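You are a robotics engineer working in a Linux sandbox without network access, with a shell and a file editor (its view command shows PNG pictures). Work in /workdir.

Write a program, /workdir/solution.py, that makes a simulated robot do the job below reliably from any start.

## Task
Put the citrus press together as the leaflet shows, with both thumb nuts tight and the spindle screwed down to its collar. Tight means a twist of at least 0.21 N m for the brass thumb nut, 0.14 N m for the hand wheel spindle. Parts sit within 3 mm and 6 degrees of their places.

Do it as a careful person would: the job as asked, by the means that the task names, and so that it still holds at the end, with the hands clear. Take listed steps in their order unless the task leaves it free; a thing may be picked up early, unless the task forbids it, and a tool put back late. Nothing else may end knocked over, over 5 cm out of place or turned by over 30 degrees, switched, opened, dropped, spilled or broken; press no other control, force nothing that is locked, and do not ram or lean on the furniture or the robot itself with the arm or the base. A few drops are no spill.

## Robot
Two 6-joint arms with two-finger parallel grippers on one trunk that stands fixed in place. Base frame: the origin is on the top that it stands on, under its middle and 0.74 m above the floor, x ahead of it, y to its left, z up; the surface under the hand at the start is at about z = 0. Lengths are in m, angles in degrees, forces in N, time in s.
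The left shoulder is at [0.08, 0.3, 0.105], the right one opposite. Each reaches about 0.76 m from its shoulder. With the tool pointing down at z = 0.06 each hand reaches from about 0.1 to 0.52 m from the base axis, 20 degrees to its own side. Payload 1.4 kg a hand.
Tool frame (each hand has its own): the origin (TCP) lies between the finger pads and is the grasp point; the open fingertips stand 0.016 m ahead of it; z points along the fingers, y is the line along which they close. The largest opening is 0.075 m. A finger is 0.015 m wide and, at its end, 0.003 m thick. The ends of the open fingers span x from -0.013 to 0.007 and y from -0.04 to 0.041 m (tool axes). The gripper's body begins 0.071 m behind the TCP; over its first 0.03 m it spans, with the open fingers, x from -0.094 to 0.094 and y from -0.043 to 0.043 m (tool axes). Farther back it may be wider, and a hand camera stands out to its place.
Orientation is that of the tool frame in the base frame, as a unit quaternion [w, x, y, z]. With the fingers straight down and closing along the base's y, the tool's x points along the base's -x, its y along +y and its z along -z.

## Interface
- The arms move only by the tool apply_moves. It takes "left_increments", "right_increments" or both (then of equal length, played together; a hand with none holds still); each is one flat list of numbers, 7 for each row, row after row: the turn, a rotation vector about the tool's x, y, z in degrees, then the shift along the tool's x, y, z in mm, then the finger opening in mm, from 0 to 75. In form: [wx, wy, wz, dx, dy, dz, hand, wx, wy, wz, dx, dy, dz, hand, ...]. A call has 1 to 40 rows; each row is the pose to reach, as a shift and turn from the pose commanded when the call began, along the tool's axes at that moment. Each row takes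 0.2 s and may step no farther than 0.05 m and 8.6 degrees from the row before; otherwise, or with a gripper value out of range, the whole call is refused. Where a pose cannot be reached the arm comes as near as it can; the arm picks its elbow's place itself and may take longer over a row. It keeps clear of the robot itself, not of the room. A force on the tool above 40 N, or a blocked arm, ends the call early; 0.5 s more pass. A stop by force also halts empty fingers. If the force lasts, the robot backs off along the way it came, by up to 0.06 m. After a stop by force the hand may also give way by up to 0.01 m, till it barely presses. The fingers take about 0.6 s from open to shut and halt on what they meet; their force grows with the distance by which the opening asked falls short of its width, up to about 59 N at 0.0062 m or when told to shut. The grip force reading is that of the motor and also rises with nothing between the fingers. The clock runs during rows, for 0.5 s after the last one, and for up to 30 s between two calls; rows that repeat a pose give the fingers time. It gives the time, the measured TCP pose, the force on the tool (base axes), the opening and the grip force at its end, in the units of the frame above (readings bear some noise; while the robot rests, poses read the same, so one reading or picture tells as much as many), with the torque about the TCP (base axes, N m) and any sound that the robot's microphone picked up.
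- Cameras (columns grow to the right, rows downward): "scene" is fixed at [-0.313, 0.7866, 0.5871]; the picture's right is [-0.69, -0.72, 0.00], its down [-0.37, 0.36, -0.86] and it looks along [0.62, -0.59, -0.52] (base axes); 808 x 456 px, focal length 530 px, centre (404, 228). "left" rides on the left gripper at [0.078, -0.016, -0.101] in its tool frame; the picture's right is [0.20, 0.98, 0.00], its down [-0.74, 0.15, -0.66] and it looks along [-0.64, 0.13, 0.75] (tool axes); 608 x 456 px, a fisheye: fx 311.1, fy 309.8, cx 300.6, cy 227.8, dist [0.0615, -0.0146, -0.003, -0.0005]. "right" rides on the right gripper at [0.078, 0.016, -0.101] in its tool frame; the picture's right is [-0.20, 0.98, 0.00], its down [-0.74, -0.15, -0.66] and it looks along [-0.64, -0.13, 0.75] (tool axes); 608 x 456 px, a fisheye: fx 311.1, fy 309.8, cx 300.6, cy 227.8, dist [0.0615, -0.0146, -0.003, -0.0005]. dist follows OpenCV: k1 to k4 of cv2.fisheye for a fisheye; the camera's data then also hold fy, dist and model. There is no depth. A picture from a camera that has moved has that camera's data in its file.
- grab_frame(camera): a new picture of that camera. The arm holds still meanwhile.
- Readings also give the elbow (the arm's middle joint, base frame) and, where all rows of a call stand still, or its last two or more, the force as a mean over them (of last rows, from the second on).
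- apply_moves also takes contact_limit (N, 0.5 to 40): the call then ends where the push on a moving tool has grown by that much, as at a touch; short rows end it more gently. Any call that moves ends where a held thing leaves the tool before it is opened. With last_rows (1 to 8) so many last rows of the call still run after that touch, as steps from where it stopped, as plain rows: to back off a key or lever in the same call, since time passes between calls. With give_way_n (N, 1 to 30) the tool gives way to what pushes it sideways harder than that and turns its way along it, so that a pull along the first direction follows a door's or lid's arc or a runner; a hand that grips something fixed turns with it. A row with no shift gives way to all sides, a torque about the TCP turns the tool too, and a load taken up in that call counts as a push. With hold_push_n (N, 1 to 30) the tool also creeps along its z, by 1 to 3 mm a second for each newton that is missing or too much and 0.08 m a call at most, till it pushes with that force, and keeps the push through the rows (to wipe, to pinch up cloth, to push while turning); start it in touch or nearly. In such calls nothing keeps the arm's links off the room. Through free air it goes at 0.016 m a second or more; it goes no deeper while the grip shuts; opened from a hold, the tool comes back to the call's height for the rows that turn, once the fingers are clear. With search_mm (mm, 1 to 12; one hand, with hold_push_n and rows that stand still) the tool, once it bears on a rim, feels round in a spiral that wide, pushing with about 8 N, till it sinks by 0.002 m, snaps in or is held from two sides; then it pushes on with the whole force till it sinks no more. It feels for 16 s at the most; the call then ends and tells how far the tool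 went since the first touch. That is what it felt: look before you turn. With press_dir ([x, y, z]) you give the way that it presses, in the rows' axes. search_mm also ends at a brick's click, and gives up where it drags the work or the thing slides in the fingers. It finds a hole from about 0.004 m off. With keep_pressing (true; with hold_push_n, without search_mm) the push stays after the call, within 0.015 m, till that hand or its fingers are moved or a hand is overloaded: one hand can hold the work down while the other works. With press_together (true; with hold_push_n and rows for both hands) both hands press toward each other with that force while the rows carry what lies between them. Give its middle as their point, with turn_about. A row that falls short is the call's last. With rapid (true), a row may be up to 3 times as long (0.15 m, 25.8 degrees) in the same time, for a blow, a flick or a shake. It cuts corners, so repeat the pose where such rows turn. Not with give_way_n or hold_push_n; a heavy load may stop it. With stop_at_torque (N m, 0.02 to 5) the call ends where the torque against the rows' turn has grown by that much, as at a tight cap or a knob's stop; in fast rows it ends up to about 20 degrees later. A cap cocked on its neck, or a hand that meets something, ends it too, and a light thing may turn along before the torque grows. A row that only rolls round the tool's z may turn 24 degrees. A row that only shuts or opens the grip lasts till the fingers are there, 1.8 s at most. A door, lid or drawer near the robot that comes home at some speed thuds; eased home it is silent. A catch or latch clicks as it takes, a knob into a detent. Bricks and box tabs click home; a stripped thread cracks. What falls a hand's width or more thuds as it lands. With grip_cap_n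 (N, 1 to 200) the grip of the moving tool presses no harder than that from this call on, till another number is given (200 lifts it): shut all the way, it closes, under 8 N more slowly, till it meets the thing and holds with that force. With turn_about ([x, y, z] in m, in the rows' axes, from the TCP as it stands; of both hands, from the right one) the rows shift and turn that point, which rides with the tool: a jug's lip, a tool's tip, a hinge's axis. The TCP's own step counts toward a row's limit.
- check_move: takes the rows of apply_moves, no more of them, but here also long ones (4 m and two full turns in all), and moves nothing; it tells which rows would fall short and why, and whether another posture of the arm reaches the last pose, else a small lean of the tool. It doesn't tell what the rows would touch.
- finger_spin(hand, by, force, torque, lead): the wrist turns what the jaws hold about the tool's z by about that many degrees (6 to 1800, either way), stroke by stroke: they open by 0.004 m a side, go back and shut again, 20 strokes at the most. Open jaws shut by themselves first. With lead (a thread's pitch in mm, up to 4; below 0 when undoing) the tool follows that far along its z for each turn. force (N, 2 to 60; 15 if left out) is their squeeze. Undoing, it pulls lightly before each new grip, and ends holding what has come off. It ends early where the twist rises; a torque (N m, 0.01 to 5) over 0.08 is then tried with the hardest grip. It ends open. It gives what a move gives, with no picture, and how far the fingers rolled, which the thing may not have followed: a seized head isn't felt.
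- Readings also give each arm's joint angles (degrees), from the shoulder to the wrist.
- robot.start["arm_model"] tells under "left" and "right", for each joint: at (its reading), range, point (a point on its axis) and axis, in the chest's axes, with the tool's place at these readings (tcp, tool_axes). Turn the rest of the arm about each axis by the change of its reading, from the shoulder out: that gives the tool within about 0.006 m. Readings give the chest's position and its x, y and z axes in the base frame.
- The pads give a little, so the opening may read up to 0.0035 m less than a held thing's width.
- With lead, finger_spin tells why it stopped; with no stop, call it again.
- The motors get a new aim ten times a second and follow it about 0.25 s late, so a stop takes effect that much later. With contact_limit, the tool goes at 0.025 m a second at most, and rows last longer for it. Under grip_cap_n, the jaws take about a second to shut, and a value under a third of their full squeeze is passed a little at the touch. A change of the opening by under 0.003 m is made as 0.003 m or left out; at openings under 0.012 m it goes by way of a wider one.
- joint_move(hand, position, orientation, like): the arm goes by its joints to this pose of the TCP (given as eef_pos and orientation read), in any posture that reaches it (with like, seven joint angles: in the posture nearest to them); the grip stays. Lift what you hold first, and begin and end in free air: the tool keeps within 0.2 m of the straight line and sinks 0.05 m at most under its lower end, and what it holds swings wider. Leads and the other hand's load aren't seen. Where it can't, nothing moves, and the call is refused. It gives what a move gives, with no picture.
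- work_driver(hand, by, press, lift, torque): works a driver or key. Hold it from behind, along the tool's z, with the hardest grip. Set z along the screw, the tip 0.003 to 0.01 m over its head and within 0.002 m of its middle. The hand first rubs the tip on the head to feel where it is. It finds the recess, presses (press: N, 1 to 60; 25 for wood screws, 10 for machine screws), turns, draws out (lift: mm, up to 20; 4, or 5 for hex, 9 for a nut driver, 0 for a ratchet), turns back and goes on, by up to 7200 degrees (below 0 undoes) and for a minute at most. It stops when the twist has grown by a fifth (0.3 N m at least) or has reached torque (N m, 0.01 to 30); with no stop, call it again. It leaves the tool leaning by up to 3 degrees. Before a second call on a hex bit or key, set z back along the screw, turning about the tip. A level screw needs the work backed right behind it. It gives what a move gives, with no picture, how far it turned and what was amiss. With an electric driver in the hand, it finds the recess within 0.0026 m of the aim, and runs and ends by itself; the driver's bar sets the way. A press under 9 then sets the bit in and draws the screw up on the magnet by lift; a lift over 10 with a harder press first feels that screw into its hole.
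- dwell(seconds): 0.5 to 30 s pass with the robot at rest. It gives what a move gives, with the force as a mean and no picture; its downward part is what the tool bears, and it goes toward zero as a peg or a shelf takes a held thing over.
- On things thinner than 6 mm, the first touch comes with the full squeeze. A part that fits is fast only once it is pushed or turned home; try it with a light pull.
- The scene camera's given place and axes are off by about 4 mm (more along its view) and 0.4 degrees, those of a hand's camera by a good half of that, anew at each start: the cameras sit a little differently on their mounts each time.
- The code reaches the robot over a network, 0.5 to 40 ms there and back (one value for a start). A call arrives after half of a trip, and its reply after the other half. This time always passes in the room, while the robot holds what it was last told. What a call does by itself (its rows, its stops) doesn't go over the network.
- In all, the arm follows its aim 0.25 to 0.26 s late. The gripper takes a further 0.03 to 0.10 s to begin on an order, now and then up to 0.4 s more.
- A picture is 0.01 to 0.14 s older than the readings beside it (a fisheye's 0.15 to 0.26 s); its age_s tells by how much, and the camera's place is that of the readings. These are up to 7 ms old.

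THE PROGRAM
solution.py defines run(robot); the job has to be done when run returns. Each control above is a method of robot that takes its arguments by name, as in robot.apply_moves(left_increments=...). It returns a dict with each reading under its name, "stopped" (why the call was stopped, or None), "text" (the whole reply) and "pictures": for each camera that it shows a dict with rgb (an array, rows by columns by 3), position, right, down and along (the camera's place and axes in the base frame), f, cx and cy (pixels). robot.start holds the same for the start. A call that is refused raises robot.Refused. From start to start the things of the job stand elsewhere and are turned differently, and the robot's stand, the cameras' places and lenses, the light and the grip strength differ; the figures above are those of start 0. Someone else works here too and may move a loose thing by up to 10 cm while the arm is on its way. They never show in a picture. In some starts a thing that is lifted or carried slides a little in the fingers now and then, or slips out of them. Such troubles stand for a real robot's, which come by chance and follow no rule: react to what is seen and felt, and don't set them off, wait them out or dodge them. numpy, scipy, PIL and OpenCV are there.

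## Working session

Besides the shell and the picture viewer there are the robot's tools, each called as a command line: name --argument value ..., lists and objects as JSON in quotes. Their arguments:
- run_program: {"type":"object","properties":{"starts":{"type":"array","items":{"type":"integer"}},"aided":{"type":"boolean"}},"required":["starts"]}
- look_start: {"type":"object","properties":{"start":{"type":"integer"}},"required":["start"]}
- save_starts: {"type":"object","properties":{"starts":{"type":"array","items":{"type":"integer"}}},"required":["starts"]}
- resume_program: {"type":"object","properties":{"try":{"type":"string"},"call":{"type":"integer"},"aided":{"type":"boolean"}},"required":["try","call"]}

Start 0 reads:
time_s: 0.0
left_eef_pos: [0.3981, 0.2943, 0.1255]
left_orientation: [-0.004, -0.001, 1.0, -0.006]
left_force: [-0.5, 0.1, -0.3]
left_ft_torque: [-0.04, -0.03, 0.0]
left_opening: 0.075
left_gripper_force: 0.0
left_joint angles: [0.5, 25.3, 0.0, 73.4, 81.7, 89.3, 0.6]
left_elbow: [0.1931, 0.299, 0.3439]
right_eef_pos: [0.3964, -0.2949, 0.1283]
right_orientation: [-0.012, 0.001, 1.0, 0.004]
right_force: [0.8, 0.3, -0.2]
right_ft_torque: [0.01, 0.01, -0.01]
right_opening: 0.075
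right_gripper_force: 0.0
right_joint angles: [0.5, 25.9, 0.0, 72.2, 83.3, 89.5, 0.6]
right_elbow: [0.1949, -0.299, 0.3419]
chest position: [0.0001, 0.0, 0.105]
chest axes: [[1.0, 0.0, 0.0], [0.0, 1.0, 0.0], [0.0, 0.0, 1.0]]
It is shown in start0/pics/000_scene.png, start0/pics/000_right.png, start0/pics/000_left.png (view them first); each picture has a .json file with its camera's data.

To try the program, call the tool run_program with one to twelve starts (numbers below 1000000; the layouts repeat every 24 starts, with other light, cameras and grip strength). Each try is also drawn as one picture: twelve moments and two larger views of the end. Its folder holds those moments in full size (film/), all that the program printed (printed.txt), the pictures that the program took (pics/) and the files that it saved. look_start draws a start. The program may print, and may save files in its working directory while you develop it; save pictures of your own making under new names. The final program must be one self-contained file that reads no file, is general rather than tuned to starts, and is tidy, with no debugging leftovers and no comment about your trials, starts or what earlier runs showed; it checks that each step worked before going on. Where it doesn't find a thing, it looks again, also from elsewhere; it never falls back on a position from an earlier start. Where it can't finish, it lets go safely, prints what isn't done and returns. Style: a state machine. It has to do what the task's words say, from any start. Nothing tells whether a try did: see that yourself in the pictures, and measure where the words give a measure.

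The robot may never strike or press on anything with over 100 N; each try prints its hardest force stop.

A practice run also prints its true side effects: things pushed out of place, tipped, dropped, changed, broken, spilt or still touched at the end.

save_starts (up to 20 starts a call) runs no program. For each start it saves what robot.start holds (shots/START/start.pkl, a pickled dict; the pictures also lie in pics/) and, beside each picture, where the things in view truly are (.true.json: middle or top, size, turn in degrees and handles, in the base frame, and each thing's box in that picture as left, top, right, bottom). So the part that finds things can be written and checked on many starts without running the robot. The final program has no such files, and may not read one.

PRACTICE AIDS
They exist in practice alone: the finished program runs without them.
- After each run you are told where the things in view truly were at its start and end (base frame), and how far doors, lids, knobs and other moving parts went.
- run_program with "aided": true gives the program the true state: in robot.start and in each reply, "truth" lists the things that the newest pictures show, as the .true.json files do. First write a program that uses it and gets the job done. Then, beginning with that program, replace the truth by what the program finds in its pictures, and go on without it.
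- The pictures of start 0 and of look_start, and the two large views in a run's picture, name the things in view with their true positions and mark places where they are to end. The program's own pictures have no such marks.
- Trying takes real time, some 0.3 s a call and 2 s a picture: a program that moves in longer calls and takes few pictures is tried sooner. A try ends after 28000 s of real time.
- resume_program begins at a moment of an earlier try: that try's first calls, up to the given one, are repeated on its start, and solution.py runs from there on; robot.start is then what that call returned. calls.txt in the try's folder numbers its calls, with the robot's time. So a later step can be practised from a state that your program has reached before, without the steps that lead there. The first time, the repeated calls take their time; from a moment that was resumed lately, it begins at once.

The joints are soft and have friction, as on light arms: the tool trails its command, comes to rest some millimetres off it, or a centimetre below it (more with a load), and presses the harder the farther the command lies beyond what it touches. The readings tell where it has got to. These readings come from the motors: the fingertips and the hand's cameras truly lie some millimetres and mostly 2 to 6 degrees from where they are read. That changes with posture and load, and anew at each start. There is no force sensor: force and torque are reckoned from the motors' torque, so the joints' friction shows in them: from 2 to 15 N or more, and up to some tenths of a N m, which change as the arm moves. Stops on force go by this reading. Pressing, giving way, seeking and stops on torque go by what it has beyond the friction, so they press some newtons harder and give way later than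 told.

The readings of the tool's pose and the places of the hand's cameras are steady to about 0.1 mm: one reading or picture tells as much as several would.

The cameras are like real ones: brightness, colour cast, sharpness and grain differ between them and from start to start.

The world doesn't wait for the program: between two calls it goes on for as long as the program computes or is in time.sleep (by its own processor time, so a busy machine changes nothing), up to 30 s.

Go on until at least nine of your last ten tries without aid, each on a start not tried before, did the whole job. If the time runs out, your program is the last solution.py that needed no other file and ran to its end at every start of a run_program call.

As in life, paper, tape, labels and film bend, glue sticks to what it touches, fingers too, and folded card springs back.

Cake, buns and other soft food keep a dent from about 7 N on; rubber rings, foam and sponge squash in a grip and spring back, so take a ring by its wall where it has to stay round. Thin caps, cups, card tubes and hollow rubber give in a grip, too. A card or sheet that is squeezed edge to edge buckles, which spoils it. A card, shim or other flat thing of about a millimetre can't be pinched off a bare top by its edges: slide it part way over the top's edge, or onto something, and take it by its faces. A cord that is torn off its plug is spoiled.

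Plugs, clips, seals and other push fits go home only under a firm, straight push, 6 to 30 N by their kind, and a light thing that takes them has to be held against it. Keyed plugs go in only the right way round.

```bash
cd /workdir; ls -laR . | head -50; nproc; free -g; python3 -c "import cv2, numpy, scipy; print(cv2.__version__, numpy.__version__, scipy.__version__)"; python3 --version
```

```text
.:
total 16
drwxr-xr-x  4 agent agent 4096 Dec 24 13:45 .
drwxr-xr-x 22 root  root  4096 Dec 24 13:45 ..
drwxr-xr-x  2 agent agent 4096 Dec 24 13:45 pics
drwxr-xr-x  3 agent agent 4096 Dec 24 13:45 start0

./pics:
total 8
drwxr-xr-x 2 agent agent 4096 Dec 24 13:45 .
drwxr-xr-x 4 agent agent 4096 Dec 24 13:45 ..

./start0:
total 12
drwxr-xr-x 3 agent agent 4096 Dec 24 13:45 .
drwxr-xr-x 4 agent agent 4096 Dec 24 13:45 ..
drwxr-xr-x 2 agent agent 4096 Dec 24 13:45 pics

./start0/pics:
total 1336
drwxr-xr-x 2 agent agent   4096 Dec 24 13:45 .
drwxr-xr-x 3 agent agent   4096 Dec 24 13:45 ..
-rw-r--r-- 1 agent agent    275 Jan  1  1970 000_left.json
-rw-r--r-- 1 agent agent 387870 Jan  1  1970 000_left.png
-rw-r--r-- 1 agent agent    275 Jan  1  1970 000_right.json
-rw-r--r-- 1 agent agent 357981 Jan  1  1970 000_right.png
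-rw-r--r-- 1 agent agent    199 Jan  1  1970 000_scene.json
-rw-r--r-- 1 agent agent 597567 Jan  1  1970 000_scene.png
2
               total        used        free      shared  buff/cache   available
Mem:               3           0           3           0           0           3
Swap:              0           0           0
4.12.0 2.3.5 1.16.1
Python 3.13.15
```

View /workdir/start0/pics/000_scene.png

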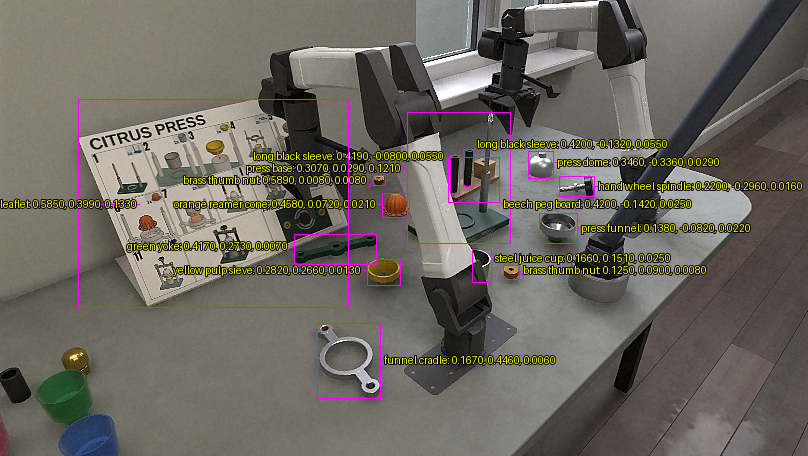

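View /workdir/start0/pics/000_right.png

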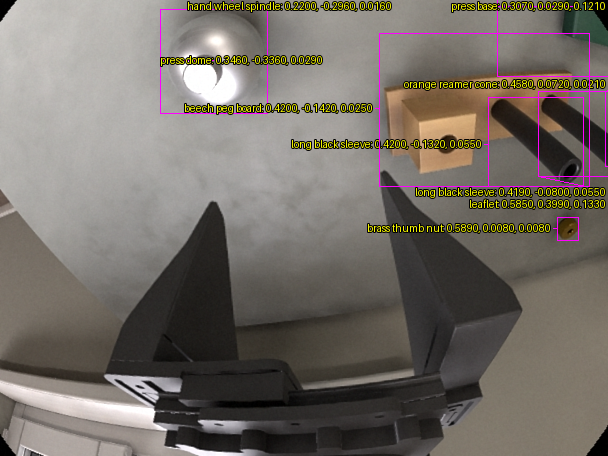

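View /workdir/start0/pics/000_left.png

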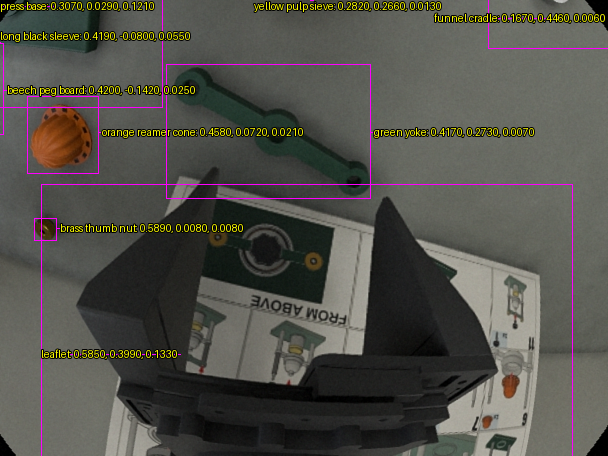

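save_starts --starts '[0,1,2,3,4,5,6,7,8,9,10,11]'

```text
shots/0: start.pkl, pics/000_scene.true.json, pics/000_right.true.json, pics/000_left.true.json
shots/1: start.pkl, pics/000_scene.true.json, pics/000_right.true.json, pics/000_left.true.json
shots/2: start.pkl, pics/000_scene.true.json, pics/000_right.true.json, pics/000_left.true.json
shots/3: start.pkl, pics/000_scene.true.json, pics/000_right.true.json, pics/000_left.true.json
shots/4: start.pkl, pics/000_scene.true.json, pics/000_right.true.json, pics/000_left.true.json
shots/5: start.pkl, pics/000_scene.true.json, pics/000_right.true.json, pics/000_left.true.json
shots/6: start.pkl, pics/000_scene.true.json, pics/000_right.true.json, pics/000_left.true.json
shots/7: start.pkl, pics/000_scene.true.json, pics/000_right.true.json, pics/000_left.true.json
shots/8: start.pkl, pics/000_scene.true.json, pics/000_right.true.json, pics/000_left.true.json
shots/9: start.pkl, pics/000_scene.true.json, pics/000_right.true.json, pics/000_left.true.json
shots/10: start.pkl, pics/000_scene.true.json, pics/000_right.true.json, pics/000_left.true.json
shots/11: start.pkl, pics/000_scene.true.json, pics/000_right.true.json, pics/000_left.true.json
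```

```bash
cd /workdir; cat start0/pics/*.json; ls -R shots | head -30; pip list 2>/dev/null
```

```text
{"position": [0.3216, 0.2774, 0.2273], "right": [-0.2061, 0.9785, -0.0108], "down": [0.7433, 0.1636, 0.6487], "along": [0.6364, 0.1257, -0.761], "f": 311.1, "cx": 300.6, "cy": 227.8, "fy": 309.8, "dist": [0.0615, -0.0146, -0.003, -0.0005], "model": "fisheye", "age_s": 0.233}{"position": [0.3203, -0.2798, 0.2316], "right": [0.2037, 0.979, 0.0038], "down": [0.7544, -0.1595, 0.6368], "along": [0.624, -0.1269, -0.7711], "f": 311.1, "cx": 300.6, "cy": 227.8, "fy": 309.8, "dist": [0.0615, -0.0146, -0.003, -0.0005], "model": "fisheye", "age_s": 0.186}{"position": [-0.313, 0.7866, 0.5871], "right": [-0.6909, -0.7229, 0.0], "down": [-0.3747, 0.3582, -0.8552], "along": [0.6182, -0.5909, -0.5184], "f": 529.9, "cx": 404.0, "cy": 228.0, "age_s": 0.034}shots:
0
1
10
11
2
3
4
5
6
7
8
9

shots/0:
pics
start.pkl

shots/0/pics:
000_left.json
000_left.png
000_left.true.json
000_right.json
000_right.png
000_right.true.json
000_scene.json
000_scene.png
000_scene.true.json

shots/1:
```

save_starts --starts '[12,13,14,15,16,17,18,19,20,21,22,23]'

```text
shots/12: start.pkl, pics/000_scene.true.json, pics/000_right.true.json, pics/000_left.true.json
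shots/13: start.pkl, pics/000_scene.true.json, pics/000_right.true.json, pics/000_left.true.json
shots/14: start.pkl, pics/000_scene.true.json, pics/000_right.true.json, pics/000_left.true.json
shots/15: start.pkl, pics/000_scene.true.json, pics/000_right.true.json, pics/000_left.true.json
shots/16: start.pkl, pics/000_scene.true.json, pics/000_right.true.json, pics/000_left.true.json
shots/17: start.pkl, pics/000_scene.true.json, pics/000_right.true.json, pics/000_left.true.json
shots/18: start.pkl, pics/000_scene.true.json, pics/000_right.true.json, pics/000_left.true.json
shots/19: start.pkl, pics/000_scene.true.json, pics/000_right.true.json, pics/000_left.true.json
shots/20: start.pkl, pics/000_scene.true.json, pics/000_right.true.json, pics/000_left.true.json
shots/21: start.pkl, pics/000_scene.true.json, pics/000_right.true.json, pics/000_left.true.json
shots/22: start.pkl, pics/000_scene.true.json, pics/000_right.true.json, pics/000_left.true.json
shots/23: start.pkl, pics/000_scene.true.json, pics/000_right.true.json, pics/000_left.true.json
```

```bash
cd /workdir; cat shots/0/pics/000_scene.true.json; echo; python3 -c "
import pickle
d=pickle.load(open('shots/0/start.pkl','rb'))
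for k,v in d.items():
    if k!='pictures': print(k, repr(v))
for k,v in d['pictures'].items():
    print(k,{a:b for a,b in v.items() if a!='rgb'})
"; python3 -c "import importlib.metadata as m; print([ (d.name,d.version) for d in m.distributions()])"
```

```text
{"time_s": 0.0, "things": [{"name": "press base", "centre": [0.307, 0.029, 0.121], "size": [0.19, 0.12, 0.241], "yaw": -95.0, "tilt": 0, "foot_top_z": [0.0, 0.241], "box": [407, 112, 510, 243]}, {"name": "steel juice cup", "centre": [0.166, 0.151, 0.025], "size": [0.058, 0.058, 0.05], "yaw": 4.0, "tilt": 0, "foot_top_z": [0.0, 0.05], "box": [472, 249, 491, 282]}, {"name": "yellow pulp sieve", "centre": [0.282, 0.266, 0.013], "size": [0.059, 0.059, 0.026], "yaw": -61.0, "tilt": 0, "foot_top_z": [0.0, 0.026], "box": [367, 259, 400, 285]}, {"name": "funnel cradle", "centre": [0.167, 0.446, 0.006], "size": [0.17, 0.08, 0.012], "yaw": -10.0, "tilt": 0, "foot_top_z": [0.0, 0.012], "box": [317, 323, 380, 398]}, {"name": "press funnel", "centre": [0.138, -0.082, 0.022], "size": [0.072, 0.072, 0.044], "yaw": -130.0, "tilt": 0, "foot_top_z": [0.0, 0.044], "box": [539, 213, 577, 243]}, {"name": "orange reamer cone", "centre": [0.458, 0.072, 0.021], "size": [0.063, 0.063, 0.041], "yaw": -145.0, "tilt": 0, "foot_top_z": [0.0, 0.041], "box": [382, 193, 409, 217]}, {"name": "press dome", "centre": [0.346, -0.336, 0.029], "size": [0.061, 0.061, 0.058], "yaw": 41.0, "tilt": 0, "foot_top_z": [0.0, 0.058], "box": [528, 151, 553, 178]}, {"name": "green yoke", "centre": [0.417, 0.273, 0.007], "size": [0.17, 0.034, 0.014], "yaw": -109.0, "tilt": 0, "foot_top_z": [0.0, 0.014], "box": [294, 234, 376, 264]}, {"name": "long black sleeve", "centre": [0.419, -0.08, 0.055], "size": [0.019, 0.019, 0.09], "yaw": -89.0, "tilt": 0, "foot_top_z":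 [0.01, 0.1], "box": [450, 155, 459, 193]}, {"name": "long black sleeve", "centre": [0.42, -0.132, 0.055], "size": [0.019, 0.019, 0.09], "yaw": -89.0, "tilt": 0, "foot_top_z": [0.01, 0.1], "box": [463, 149, 473, 186]}, {"name": "hand wheel spindle", "centre": [0.22, -0.296, 0.016], "size": [0.05, 0.05, 0.078], "yaw": -31.0, "tilt": 72, "foot_top_z": [-0.028, 0.06], "box": [559, 176, 594, 196]}, {"name": "brass thumb nut", "centre": [0.125, 0.09, 0.008], "size": [0.028, 0.028, 0.016], "yaw": 0.0, "tilt": 0, "foot_top_z": [0.0, 0.016], "box": [503, 265, 519, 279]}, {"name": "brass thumb nut", "centre": [0.589, 0.008, 0.008], "size": [0.028, 0.028, 0.016], "yaw": 73.0, "tilt": 0, "foot_top_z": [0.0, 0.016], "box": [373, 175, 385, 185]}, {"name": "beech peg board", "centre": [0.42, -0.142, 0.025], "size": [0.17, 0.056, 0.05], "yaw": -89.0, "tilt": 0, "foot_top_z": [0.0, 0.05], "box": [448, 157, 499, 202]}, {"name": "leaflet", "centre": [0.585, 0.399, 0.133], "size": [0.42, 0.193, 0.265], "yaw": -93.0, "tilt": 0, "foot_top_z": [0.0, 0.265], "box": [78, 99, 348, 307]}]}
stopped None
text 'time_s: 0.0\nleft_eef_pos: [0.3981, 0.2943, 0.1255]\nleft_orientation: [-0.004, -0.001, 1.0, -0.006]\nleft_force: [-0.5, 0.1, -0.3]\nleft_ft_torque: [-0.04, -0.03, 0.0]\nleft_opening: 0.075\nleft_gripper_force: 0.0\nleft_joint angles: [0.5, 25.3, 0.0, 73.4, 81.7, 89.3, 0.6]\nleft_elbow: [0.1931, 0.299, 0.3439]\nright_eef_pos: [0.3964, -0.2949, 0.1283]\nright_orientation: [-0.012, 0.001, 1.0, 0.004]\nright_force: [0.8, 0.3, -0.2]\nright_ft_torque: [0.01, 0.01, -0.01]\nright_opening: 0.075\nright_gripper_force: 0.0\nright_joint angles: [0.5, 25.9, 0.0, 72.2, 83.3, 89.5, 0.6]\nright_elbow: [0.1949, -0.299, 0.3419]\nchest position: [0.0001, 0.0, 0.105]\nchest axes: [[1.0, 0.0, 0.0], [0.0, 1.0, 0.0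], [0.0, 0.0, 1.0]]'
time_s 0.0
left_eef_pos [0.3981, 0.2943, 0.1255]
left_orientation [-0.004, -0.001, 1.0, -0.006]
left_force [-0.5, 0.1, -0.3]
left_ft_torque [-0.04, -0.03, 0.0]
left_opening 0.075
left_gripper_force 0.0
left_joint angles [0.5, 25.3, 0.0, 73.4, 81.7, 89.3, 0.6]
left_elbow [0.1931, 0.299, 0.3439]
right_eef_pos [0.3964, -0.2949, 0.1283]
right_orientation [-0.012, 0.001, 1.0, 0.004]
right_force [0.8, 0.3, -0.2]
right_ft_torque [0.01, 0.01, -0.01]
right_opening 0.075
right_gripper_force 0.0
right_joint angles [0.5, 25.9, 0.0, 72.2, 83.3, 89.5, 0.6]
right_elbow [0.1949, -0.299, 0.3419]
chest position [0.0001, 0.0, 0.105]
chest axes [[1.0, 0.0, 0.0], [0.0, 1.0, 0.0], [0.0, 0.0, 1.0]]
arm_model {'left': {'at': [0.51, 25.34, 0.0, 73.44, 81.7, 89.26, 0.64], 'range': [[-148.0, 173.0], [-88.0, 118.0], [0.0, 0.0], [2.0, 175.0], [-88.0, 88.0], [2.0, 178.0], [-118.0, 118.0]], 'point': [[0.06, 0.3, -0.0409], [0.08, 0.2998, 0.0], [0.08, 0.2998, 0.0], [0.193, 0.2988, 0.2386], [0.4443, 0.2965, 0.2605], [0.4831, 0.2962, 0.1862], [0.4433, 0.2961, 0.1512]], 'axis': [[0.0, 0.0, -1.0], [0.009, 1.0, 0.0], [0.0, 0.0, 0.0], [0.009, 1.0, 0.0], [0.009, 1.0, 0.0], [0.9999, -0.009, -0.0084], [0.0085, 0.0128, 0.9999]], 'slides': [False, False, False, False, False, False, False], 'tcp': [0.3982, 0.2943, 0.0206], 'tool_axes': [[-1.0, -0.0022, 0.0086], [-0.0023, 0.9999, -0.0128], [-0.0085, -0.0128, -0.9999]]}, 'right': {'at': [0.52, 25.93, 0.0, 72.16, 83.33, 89.46, 0.63], 'range': [[-148.0, 173.0], [-88.0, 118.0], [0.0, 0.0], [2.0, 175.0], [-88.0, 88.0], [2.0, 178.0], [-118.0, 118.0]], 'point': [[0.06, -0.3, -0.0409], [0.08, -0.2998, 0.0], [0.08, -0.2998, 0.0], [0.1955, -0.2987, 0.2375], [0.4464, -0.2965, 0.2624], [0.4841, -0.2961, 0.1874], [0.4437, -0.2962, 0.1531]], 'axis': [[0.0, 0.0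, 1.0], [-0.0091, 1.0, 0.0], [0.0, 0.0, 0.0], [-0.0091, 1.0, 0.0], [-0.0091, 1.0, 0.0], [-0.9997, -0.0091, 0.0248], [-0.0249, 0.0091, -0.9997]], 'slides': [False, False, False, False, False, False, False], 'tcp': [0.3965, -0.2949, 0.0233], 'tool_axes': [[-0.9997, 0.0019, 0.0249], [0.0021, 1.0, 0.0091], [-0.0249, 0.0091, -0.9997]]}}
scene {'position': array([-0.313 ,  0.7866,  0.5871]), 'right': array([-0.6909, -0.7229,  0.    ]), 'down': array([-0.3747,  0.3582, -0.8552]), 'along': array([ 0.6182, -0.5909, -0.5184]), 'f': 529.9, 'cx': 404.0, 'cy': 228.0, 'age_s': 0.034}
right {'position': array([ 0.3203, -0.2798,  0.2316]), 'right': array([0.2037, 0.979 , 0.0038]), 'down': array([ 0.7544, -0.1595,  0.6368]), 'along': array([ 0.624 , -0.1269, -0.7711]), 'f': 311.1, 'cx': 300.6, 'cy': 227.8, 'fy': 309.8, 'dist': array([ 0.0615, -0.0146, -0.003 , -0.0005]), 'model': 'fisheye', 'age_s': 0.186}
left {'position': array([0.3216, 0.2774, 0.2273]), 'right': array([-0.2061,  0.9785, -0.0108]), 'down': array([0.7433, 0.1636, 0.6487]), 'along': array([ 0.6364,  0.1257, -0.761 ]), 'f': 311.1, 'cx': 300.6, 'cy': 227.8, 'fy': 309.8, 'dist': array([ 0.0615, -0.0146, -0.003 , -0.0005]), 'model': 'fisheye', 'age_s': 0.233}
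[('opencv-python-headless', '4.12.0.88'), ('PyOpenGL', '3.1.10'), ('scipy', '1.16.1'), ('pillow', '12.3.0'), ('fsspec', '2024.12.0'), ('numpy', '2.3.5'), ('absl-py', '2.2.2'), ('glfw', '2.10.0'), ('mujoco', '3.10.0'), ('etils', '1.12.0'), ('typing_extensions', '4.15.0'), ('importlib_resources', '6.4.4'), ('zipp', '3.21.0')]
```

View /workdir/shots/0/pics/000_scene.png

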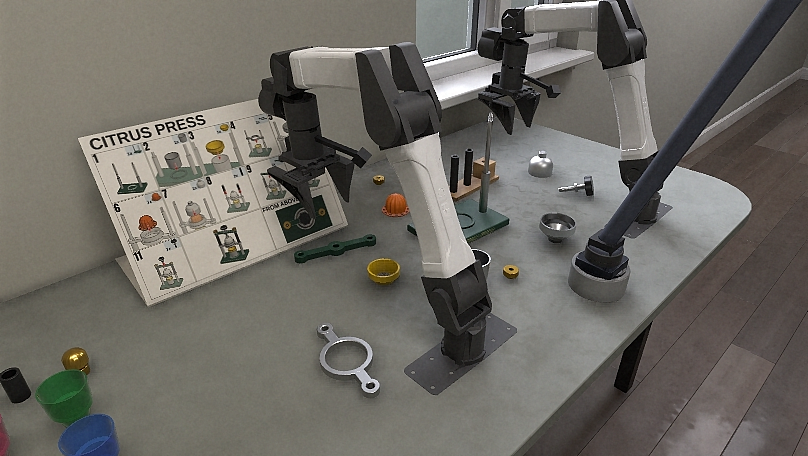

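```bash
cd /workdir; cat > /tmp/lay.py <<'E'
import json,pickle
import numpy as np, cv2
for s in range(24):
    th={}
    L=[]
    for c in ['scene','left','right']:
        d=json.load(open(f'shots/{s}/pics/000_{c}.true.json'))
        for t in d['things']:
            key=(t['name'],tuple(t['centre']))
            if key not in th: th[key]=t
    print('---',s, json.load(open(f'shots/{s}/pics/000_scene.json')))
    if s<3:
      for k,t in th.items():
        print('  ',t['name'],t['centre'],t['size'],t['yaw'],t['tilt'])
ims=[cv2.imread(f'shots/{s}/pics/000_scene.png') for s in range(24)]
for k in range(4):
    g=np.vstack([np.hstack(ims[k*6+2*r:k*6+2*r+2]) for r in range(3)])
    cv2.imwrite(f'/tmp/sc{k}.png',g)
E
python3 /tmp/lay.py
```

```text
--- 0 {'position': [-0.313, 0.7866, 0.5871], 'right': [-0.6909, -0.7229, 0.0], 'down': [-0.3747, 0.3582, -0.8552], 'along': [0.6182, -0.5909, -0.5184], 'f': 529.9, 'cx': 404.0, 'cy': 228.0, 'age_s': 0.034}
   press base [0.307, 0.029, 0.121] [0.19, 0.12, 0.241] -95.0 0
   steel juice cup [0.166, 0.151, 0.025] [0.058, 0.058, 0.05] 4.0 0
   yellow pulp sieve [0.282, 0.266, 0.013] [0.059, 0.059, 0.026] -61.0 0
   funnel cradle [0.167, 0.446, 0.006] [0.17, 0.08, 0.012] -10.0 0
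   press funnel [0.138, -0.082, 0.022] [0.072, 0.072, 0.044] -130.0 0
   orange reamer cone [0.458, 0.072, 0.021] [0.063, 0.063, 0.041] -145.0 0
   press dome [0.346, -0.336, 0.029] [0.061, 0.061, 0.058] 41.0 0
   green yoke [0.417, 0.273, 0.007] [0.17, 0.034, 0.014] -109.0 0
   long black sleeve [0.419, -0.08, 0.055] [0.019, 0.019, 0.09] -89.0 0
   long black sleeve [0.42, -0.132, 0.055] [0.019, 0.019, 0.09] -89.0 0
   hand wheel spindle [0.22, -0.296, 0.016] [0.05, 0.05, 0.078] -31.0 72
   brass thumb nut [0.125, 0.09, 0.008] [0.028, 0.028, 0.016] 0.0 0
   brass thumb nut [0.589, 0.008, 0.008] [0.028, 0.028, 0.016] 73.0 0
   beech peg board [0.42, -0.142, 0.025] [0.17, 0.056, 0.05] -89.0 0
   leaflet [0.585, 0.399, 0.133] [0.42, 0.193, 0.265] -93.0 0
--- 1 {'position': [-0.1572, 0.799, 1.2548], 'right': [-0.8061, -0.5918, 0.0], 'down': [-0.4825, 0.6571, -0.5791], 'along': [0.3427, -0.4668, -0.8152], 'f': 626.4, 'cx': 404.0, 'cy': 228.0, 'age_s': 0.025}
   press base [0.434, 0.142, 0.121] [0.19, 0.12, 0.241] -13.0 0
   steel juice cup [0.218, 0.3, 0.025] [0.058, 0.058, 0.05] 153.0 0
   yellow pulp sieve [0.155, 0.162, 0.013] [0.059, 0.059, 0.026] -33.0 0
   funnel cradle [0.335, 0.364, 0.006] [0.17, 0.08, 0.012] 79.0 0
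   press funnel [0.272, 0.2, 0.022] [0.072, 0.072, 0.044] 7.0 0
   orange reamer cone [0.193, 0.061, 0.021] [0.063, 0.063, 0.041] 148.0 0
   press dome [0.28, -0.277, 0.029] [0.061, 0.061, 0.058] 61.0 0
   green yoke [0.434, 0.544, 0.007] [0.17, 0.034, 0.014] -92.0 0
   long black sleeve [0.488, -0.038, 0.055] [0.019, 0.019, 0.09] -108.0 0
   long black sleeve [0.472, -0.088, 0.055] [0.019, 0.019, 0.09] -108.0 0
   hand wheel spindle [0.315, 0.01, 0.016] [0.05, 0.05, 0.078] -124.0 72
   brass thumb nut [0.327, -0.115, 0.008] [0.028, 0.028, 0.016] 162.0 0
   brass thumb nut [0.087, 0.001, 0.008] [0.028, 0.028, 0.016] 86.0 0
   beech peg board [0.469, -0.097, 0.025] [0.17, 0.056, 0.05] -108.0 0
   leaflet [0.587, 0.456, 0.133] [0.42, 0.193, 0.265] -91.0 0
--- 2 {'position': [-0.3537, -0.5379, 0.5385], 'right': [0.6228, -0.7824, 0.0], 'down': [-0.3711, -0.2954, -0.8803], 'along': [0.6888, 0.5483, -0.4743], 'f': 603.2, 'cx': 404.0, 'cy': 228.0, 'age_s': 0.118}
   press base [0.246, 0.007, 0.121] [0.19, 0.12, 0.241] -180.0 0
   steel juice cup [0.187, 0.243, 0.025] [0.058, 0.058, 0.05] -99.0 0
   yellow pulp sieve [0.201, 0.368, 0.013] [0.059, 0.059, 0.026] 15.0 0
   funnel cradle [0.32, 0.323, 0.006] [0.17, 0.08, 0.012] -88.0 0
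   press funnel [0.292, -0.126, 0.022] [0.072, 0.072, 0.044] -63.0 0
   orange reamer cone [0.014, -0.126, 0.021] [0.063, 0.063, 0.041] 92.0 0
   press dome [0.247, -0.274, 0.029] [0.061, 0.061, 0.058] 121.0 0
   green yoke [0.426, 0.382, 0.007] [0.17, 0.034, 0.014] 97.0 0
   long black sleeve [0.404, -0.034, 0.055] [0.019, 0.019, 0.09] -95.0 0
   long black sleeve [0.4, -0.086, 0.055] [0.019, 0.019, 0.09] -95.0 0
   hand wheel spindle [0.463, 0.098, 0.016] [0.05, 0.05, 0.078] 85.0 72
   brass thumb nut [0.269, 0.105, 0.008] [0.028, 0.028, 0.016] -91.0 0
   brass thumb nut [0.498, 0.0, 0.008] [0.028, 0.028, 0.016] 57.0 0
   leaflet [0.569, 0.351, 0.133] [0.42, 0.193, 0.265] -91.0 0
   beech peg board [0.399, -0.096, 0.025] [0.17, 0.056, 0.05] -95.0 0
--- 3 {'position': [-0.0914, -0.0213, 0.6324], 'right': [-0.2966, -0.955, 0.0], 'down': [-0.7914, 0.2458, -0.5597], 'along': [0.5345, -0.166, -0.8287], 'f': 276.9, 'cx': 404.0, 'cy': 228.0, 'age_s': 0.023}
--- 4 {'position': [0.969, 0.9436, 0.5238], 'right': [-0.8421, 0.5394, 0.0], 'down': [0.2402, 0.3749, -0.8954], 'along': [-0.483, -0.754, -0.4452], 'f': 575.4, 'cx': 404.0, 'cy': 228.0, 'age_s': 0.052}
--- 5 {'position': [-1.2628, 0.0626, 0.6905], 'right': [0.0533, -0.9986, 0.0], 'down': [-0.3247, -0.0173, -0.9457], 'along': [0.9443, 0.0504, -0.3252], 'f': 626.4, 'cx': 404.0, 'cy': 228.0, 'age_s': 0.043}
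--- 6 {'position': [-0.2552, -0.5436, 0.5739], 'right': [0.7433, -0.6689, 0.0], 'down': [-0.3257, -0.362, -0.8734], 'along': [0.5843, 0.6492, -0.487], 'f': 583.4, 'cx': 404.0, 'cy': 228.0, 'age_s': 0.026}
--- 7 {'position': [-0.287, -0.7068, 0.3776], 'right': [0.7416, -0.6709, 0.0], 'down': [-0.1822, -0.2014, -0.9624], 'along': [0.6456, 0.7137, -0.2716], 'f': 626.4, 'cx': 404.0, 'cy': 228.0, 'age_s': 0.037}
--- 8 {'position': [-0.7026, 1.1297, 0.4944], 'right': [-0.6613, -0.7501, 0.0], 'down': [-0.2147, 0.1893, -0.9582], 'along': [0.7187, -0.6337, -0.2862], 'f': 626.4, 'cx': 404.0, 'cy': 228.0, 'age_s': 0.045}
--- 9 {'position': [-0.6877, 0.1205, 0.553], 'right': [0.0655, -0.9979, 0.0], 'down': [-0.4614, -0.0303, -0.8867], 'along': [0.8848, 0.0581, -0.4624], 'f': 574.3, 'cx': 404.0, 'cy': 228.0, 'age_s': 0.078}
--- 10 {'position': [0.1841, 0.8046, 0.3421], 'right': [-0.982, -0.1887, 0.0], 'down': [-0.0523, 0.2723, -0.9608], 'along': [0.1813, -0.9435, -0.2773], 'f': 626.4, 'cx': 404.0, 'cy': 228.0, 'age_s': 0.113}
--- 11 {'position': [-0.3217, 1.0281, 0.5082], 'right': [-0.7795, -0.6264, 0.0], 'down': [-0.2693, 0.3352, -0.9028], 'along': [0.5655, -0.7038, -0.43], 'f': 565.4, 'cx': 404.0, 'cy': 228.0, 'age_s': 0.094}
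--- 12 {'position': [-0.3088, 0.9098, 0.5914], 'right': [-0.6517, -0.7584, 0.0], 'down': [-0.372, 0.3197, -0.8714], 'along': [0.6609, -0.5679, -0.4905], 'f': 611.4, 'cx': 404.0, 'cy': 228.0, 'age_s': 0.031}
--- 13 {'position': [-0.4285, -0.5704, 0.3437], 'right': [0.6837, -0.7298, 0.0], 'down': [-0.1649, -0.1545, -0.9741], 'along': [0.7109, 0.666, -0.2259], 'f': 626.4, 'cx': 404.0, 'cy': 228.0, 'age_s': 0.098}
--- 14 {'position': [-0.15, 1.2044, 0.4274], 'right': [-0.8853, -0.465, 0.0], 'down': [-0.1617, 0.3078, -0.9376], 'along': [0.436, -0.8301, -0.3477], 'f': 626.4, 'cx': 404.0, 'cy': 228.0, 'age_s': 0.114}
--- 15 {'position': [0.0246, 1.1445, 0.3729], 'right': [-0.9572, -0.2894, 0.0], 'down': [-0.0808, 0.2672, -0.9602], 'along': [0.2779, -0.9192, -0.2792], 'f': 626.4, 'cx': 404.0, 'cy': 228.0, 'age_s': 0.115}
--- 16 {'position': [-0.5515, 1.1295, 0.4394], 'right': [-0.7775, -0.6289, 0.0], 'down': [-0.1446, 0.1788, -0.9732], 'along': [0.612, -0.7567, -0.2299], 'f': 626.4, 'cx': 404.0, 'cy': 228.0, 'age_s': 0.076}
--- 17 {'position': [0.9384, 0.9403, 0.414], 'right': [-0.8384, 0.5451, 0.0], 'down': [0.1803, 0.2773, -0.9437], 'along': [-0.5144, -0.7912, -0.3308], 'f': 606.8, 'cx': 404.0, 'cy': 228.0, 'age_s': 0.055}
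--- 18 {'position': [-0.3522, 1.6934, 0.742], 'right': [-0.9058, -0.4237, 0.0], 'down': [-0.1542, 0.3295, -0.9315], 'along': [0.3947, -0.8437, -0.3638], 'f': 626.4, 'cx': 404.0, 'cy': 228.0, 'age_s': 0.097}
--- 19 {'position': [-0.2951, 0.6366, 0.4697], 'right': [-0.6697, -0.7426, 0.0], 'down': [-0.2719, 0.2452, -0.9306], 'along': [0.691, -0.6232, -0.3662], 'f': 626.4, 'cx': 404.0, 'cy': 228.0, 'age_s': 0.109}
--- 20 {'position': [-0.0281, 1.5802, 0.4728], 'right': [-0.9801, -0.1985, 0.0], 'down': [-0.052, 0.2569, -0.965], 'along': [0.1916, -0.9458, -0.2622], 'f': 626.4, 'cx': 404.0, 'cy': 228.0, 'age_s': 0.038}
--- 21 {'position': [-0.3495, -0.7316, 0.5085], 'right': [0.7512, -0.6601, 0.0], 'down': [-0.2654, -0.302, -0.9156], 'along': [0.6044, 0.6878, -0.4021], 'f': 626.4, 'cx': 404.0, 'cy': 228.0, 'age_s': 0.112}
--- 22 {'position': [-0.1398, 0.4758, 1.4367], 'right': [-0.5428, -0.8398, 0.0], 'down': [-0.7765, 0.5019, -0.381], 'along': [0.32, -0.2068, -0.9246], 'f': 626.4, 'cx': 404.0, 'cy': 228.0, 'age_s': 0.109}
--- 23 {'position': [-0.1074, 1.0295, 0.4821], 'right': [-0.8341, -0.5515, 0.0], 'down': [-0.2394, 0.362, -0.9009], 'along': [0.4969, -0.7515, -0.434], 'f': 626.4, 'cx': 404.0, 'cy': 228.0, 'age_s': 0.091}
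```

View /tmp/sc0.png

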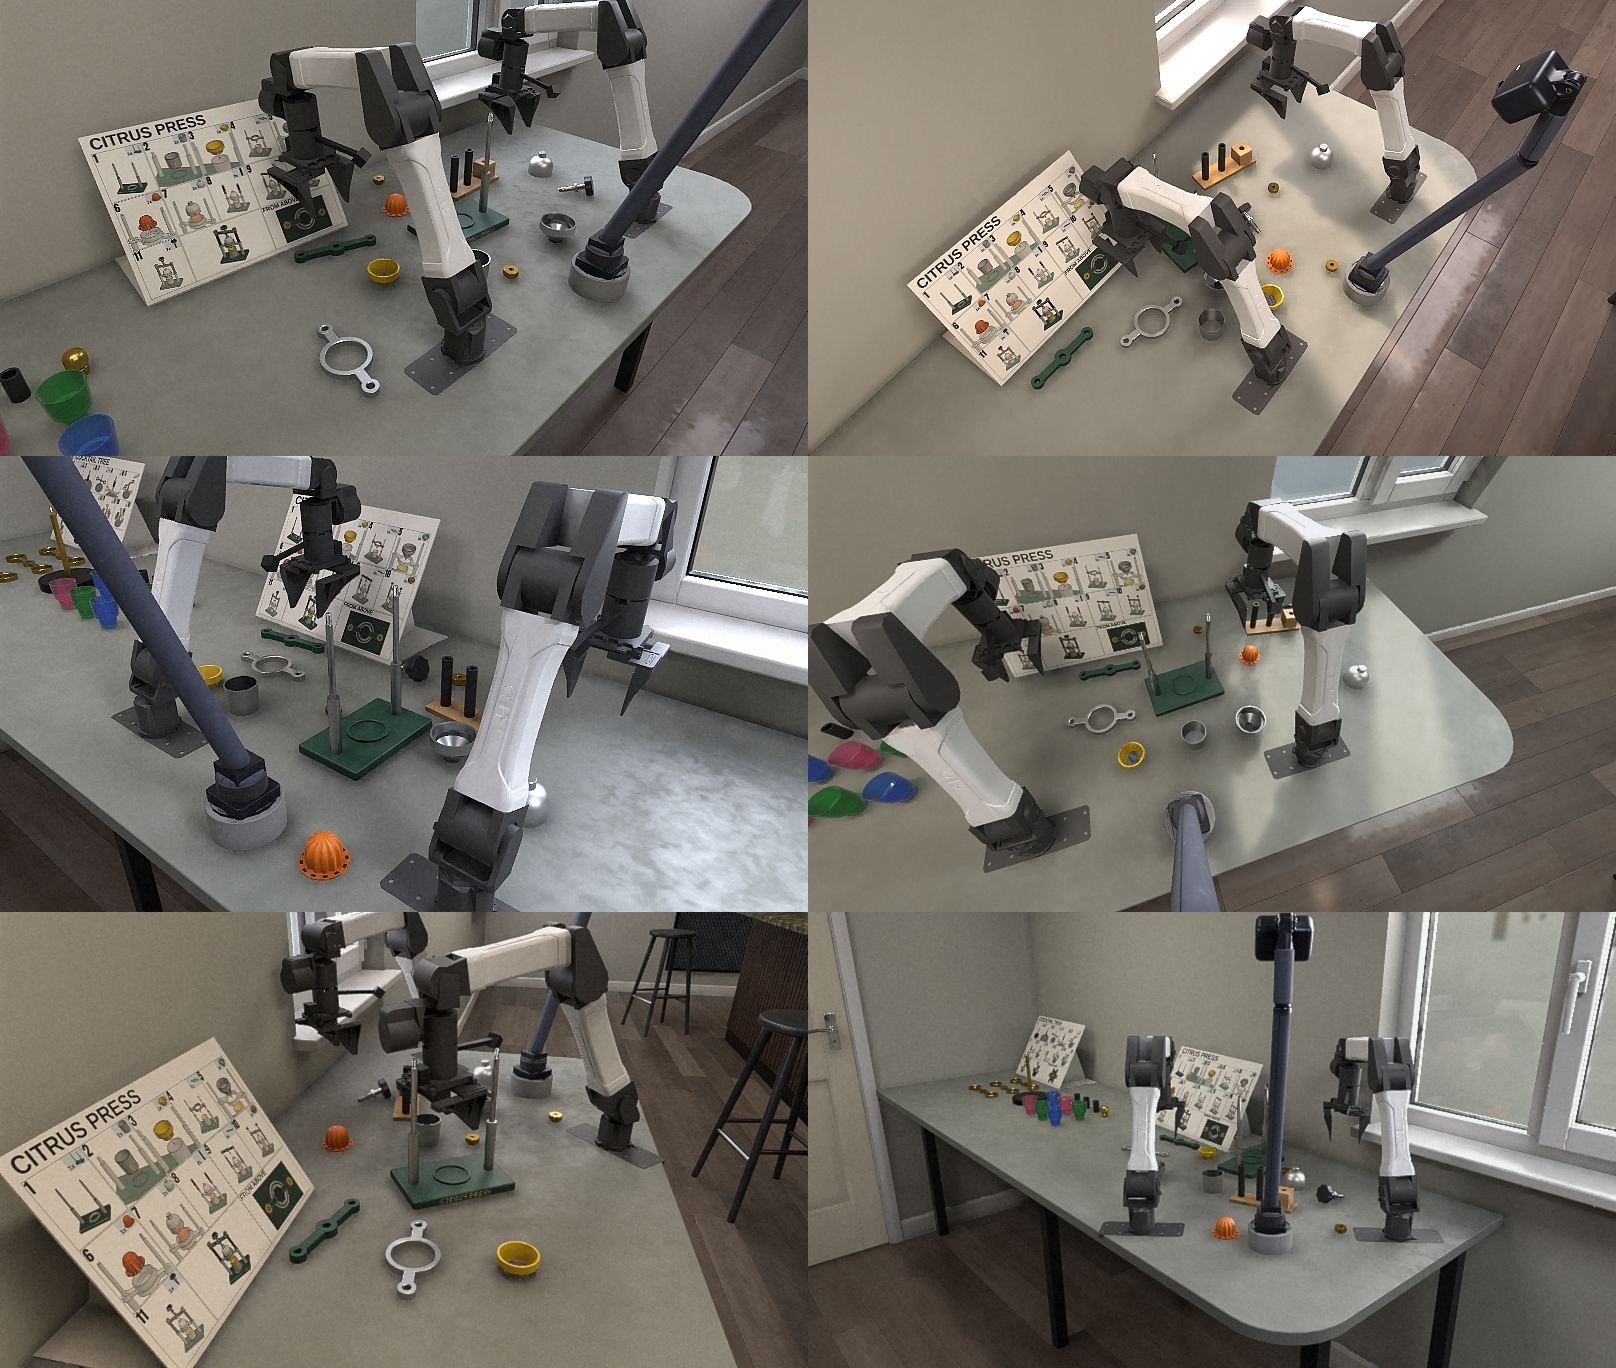

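```bash
cd /workdir; mkdir -p dev; cat > dev/lay.py <<'E'
import json,pickle
import numpy as np, cv2
def things(s):
    th={}
    for c in ['scene','left','right']:
        d=json.load(open(f'/workdir/shots/{s}/pics/000_{c}.true.json'))
        for t in d['things']:
            key=(t['name'],tuple(t['centre']))
            if key not in th: th[key]=t
    return list(th.values())
if __name__=='__main__':
  tiles=[]
  S=400
  def P(x,y): return (int(270-y*S),int(310-x*S))
  col={'press base':(0,120,0),'steel juice cup':(120,120,120),'yellow pulp sieve':(0,220,220),'funnel cradle':(200,150,150),'press funnel':(80,80,200),'orange reamer cone':(0,120,255),'press dome':(200,0,200),'green yoke':(0,200,0),'long black sleeve':(0,0,0),'hand wheel spindle':(255,0,0),'brass thumb nut':(0,160,200),'beech peg board':(100,170,230),'leaflet':(180,180,180)}
  for s in range(24):
    im=np.full((360,520,3),255,np.uint8)
    for y in(-.3,.3):
        cv2.circle(im,P(.06,y),16,(0,0,0),1); cv2.circle(im,P(.06,y),int(.5*S),(220,220,220),1)
    cv2.circle(im,P(0,0),16,(0,0,0),1)
    T=things(s)
    d=pickle.load(open(f'shots/{s}/start.pkl','rb'))
    for t in T:
        c=t['centre'];a=np.radians(t['yaw']);sx,sy,_=t['size']
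        if abs(sx-sy)<.002 and t['tilt']<20:
            cv2.circle(im,P(*c[:2]),int(sx/2*S),col[t['name']],-1)
        else:
            if t['tilt']>20: sx=0.078
            R=np.array([[np.cos(a),-np.sin(a)],[np.sin(a),np.cos(a)]])
            pts=[P(*(np.array(c[:2])+R@np.array([i*sx/2,j*sy/2]))) for i,j in[(1,1),(1,-1),(-1,-1),(-1,1)]]
            cv2.polylines(im,[np.array(pts)],True,col[t['name']],2)
            cv2.line(im,P(*c[:2]),P(*(np.array(c[:2])+R@np.array([sx/2,0]))),col[t['name']],1)
    for h in('left','right'):
        cv2.drawMarker(im,P(*d[h+'_eef_pos'][:2]),(0,0,255))
    cv2.putText(im,f'{s} n={len(T)}',(5,20),0,.6,(0,0,0),2)
    cv2.rectangle(im,(0,0),(519,359),(0,0,0),1)
    tiles.append(im)
    print(s,len(T),d['left_eef_pos'],d['right_eef_pos'],d['chest position'],sorted(set((t['name'],t['tilt'],tuple(t['foot_top_z'])) for t in T if t['tilt']>2)), set(col)-set(t['name'] for t in T))
  for k in range(2):
    cv2.imwrite(f'/tmp/lay{k}.png',np.vstack([np.hstack(tiles[k*12+3*r:k*12+3*r+3]) for r in range(4)]))
E
python3 dev/lay.py
```

```text
0 15 [0.3981, 0.2943, 0.1255] [0.3964, -0.2949, 0.1283] [0.0001, 0.0, 0.105] [('hand wheel spindle', 72, (-0.028, 0.06))] set()
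1 15 [0.3967, 0.2949, 0.1155] [0.3982, -0.2944, 0.1209] [0.0001, -0.0003, 0.1051] [('hand wheel spindle', 72, (-0.03, 0.062))] set()
2 15 [0.3952, 0.295, 0.118] [0.3973, -0.2948, 0.1229] [0.0002, 0.0, 0.1049] [('hand wheel spindle', 72, (-0.02, 0.052))] set()Traceback (most recent call last):
  File "/workdir/dev/lay.py", line 26, in <module>
    cv2.circle(im,P(*c[:2]),int(sx/2*S),col[t['name']],-1)
                                        ~~~^^^^^^^^^^^
KeyError: 'gold top knob'
```

View /tmp/lay0.png

```text
The path /tmp/lay0.png does not exist. Please provide a valid path.
```

View /tmp/lay1.png

```text
The path /tmp/lay1.png does not exist. Please provide a valid path.
```

```bash
cd /workdir; sed -i "s/col\[t\['name'\]\]/col.get(t['name'],(255,200,255))/g" dev/lay.py; python3 dev/lay.py
```

```text
0 15 [0.3981, 0.2943, 0.1255] [0.3964, -0.2949, 0.1283] [0.0001, 0.0, 0.105] [('hand wheel spindle', 72, (-0.028, 0.06))] set()
1 15 [0.3967, 0.2949, 0.1155] [0.3982, -0.2944, 0.1209] [0.0001, -0.0003, 0.1051] [('hand wheel spindle', 72, (-0.03, 0.062))] set()
2 15 [0.3952, 0.295, 0.118] [0.3973, -0.2948, 0.1229] [0.0002, 0.0, 0.1049] [('hand wheel spindle', 72, (-0.02, 0.052))] set()
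3 16 [0.3975, 0.2948, 0.1158] [0.3987, -0.2943, 0.1204] [0.0, -0.0001, 0.1051] [('hand wheel spindle', 72, (-0.03, 0.062))] set()
4 14 [0.3901, 0.2201, 0.1172] [0.3888, -0.2184, 0.1271] [-0.0, -0.0001, 0.1051] [('hand wheel spindle', 72, (-0.03, 0.062))] {'leaflet'}
5 15 [0.3967, 0.2947, 0.1262] [0.386, -0.2211, 0.1304] [-0.0, -0.0002, 0.1049] [('hand wheel spindle', 72, (-0.023, 0.055))] set()
6 14 [0.3975, 0.2991, 0.1115] [0.3984, -0.2946, 0.121] [-0.0001, -0.0, 0.1048] [('hand wheel spindle', 72, (-0.021, 0.053))] {'yellow pulp sieve'}
7 15 [0.3976, 0.2947, 0.1148] [0.3997, -0.2953, 0.1198] [0.0001, -0.0002, 0.105] [('hand wheel spindle', 72, (-0.022, 0.054))] set()
8 14 [0.3964, 0.2979, 0.1121] [0.3982, -0.2951, 0.1207] [-0.0001, -0.0, 0.1051] [('hand wheel spindle', 72, (-0.025, 0.056))] {'yellow pulp sieve'}
9 15 [0.3969, 0.2947, 0.1245] [0.3887, -0.2203, 0.1224] [-0.0001, -0.0001, 0.105] [('hand wheel spindle', 72, (-0.023, 0.054))] set()
10 16 [0.3959, 0.2946, 0.1212] [0.3983, -0.2941, 0.1258] [-0.0001, 0.0001, 0.1049] [('hand wheel spindle', 72, (-0.027, 0.059))] set()
11 14 [0.3996, 0.2948, 0.1133] [0.3981, -0.2949, 0.1211] [0.0001, -0.0001, 0.1047] [('hand wheel spindle', 72, (-0.023, 0.055))] {'orange reamer cone'}
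12 15 [0.3971, 0.2952, 0.117] [0.3985, -0.2949, 0.1205] [-0.0, -0.0, 0.105] [('hand wheel spindle', 72, (-0.022, 0.054))] set()
13 15 [0.3982, 0.2952, 0.1202] [0.3974, -0.295, 0.1278] [-0.0, -0.0001, 0.1049] [('hand wheel spindle', 72, (-0.024, 0.056))] set()
14 14 [0.3991, 0.3016, 0.1178] [0.3994, -0.2951, 0.1233] [-0.0001, 0.0, 0.1049] [('hand wheel spindle', 72, (-0.023, 0.055))] set()
15 14 [0.3983, 0.2953, 0.1255] [0.3967, -0.2955, 0.1294] [-0.0001, 0.0001, 0.105] [('hand wheel spindle', 72, (-0.028, 0.06))] {'press dome'}
16 15 [0.3938, 0.2943, 0.1194] [0.3991, -0.295, 0.1203] [-0.0001, -0.0001, 0.1049] [('hand wheel spindle', 81, (-0.01, 0.052))] set()
17 14 [0.3063, 0.2957, 0.1271] [0.3883, -0.2184, 0.133] [-0.0001, 0.0, 0.1049] [('hand wheel spindle', 72, (-0.028, 0.06))] {'leaflet'}
18 15 [0.3989, 0.2946, 0.1086] [0.3989, -0.2958, 0.1208] [0.0001, 0.0001, 0.1049] [('hand wheel spindle', 81, (-0.011, 0.052))] set()
19 16 [0.397, 0.2955, 0.1154] [0.398, -0.2949, 0.1206] [0.0001, 0.0, 0.1049] [('hand wheel spindle', 72, (-0.028, 0.06))] {'steel juice cup'}
20 15 [0.3982, 0.2956, 0.1158] [0.3989, -0.2949, 0.1205] [0.0001, 0.0, 0.105] [('hand wheel spindle', 72, (-0.026, 0.058))] set()
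21 16 [0.396, 0.2942, 0.1233] [0.397, -0.2947, 0.1223] [-0.0002, 0.0001, 0.105] [('hand wheel spindle', 72, (-0.022, 0.054))] set()
22 15 [0.3987, 0.2945, 0.1233] [0.3948, -0.2951, 0.1278] [0.0001, 0.0, 0.1051] [('hand wheel spindle', 72, (-0.021, 0.053))] set()
23 14 [0.3987, 0.2949, 0.1159] [0.3989, -0.2946, 0.1208] [0.0001, 0.0001, 0.1048] [('hand wheel spindle', 72, (-0.027, 0.059))] {'press funnel'}
```

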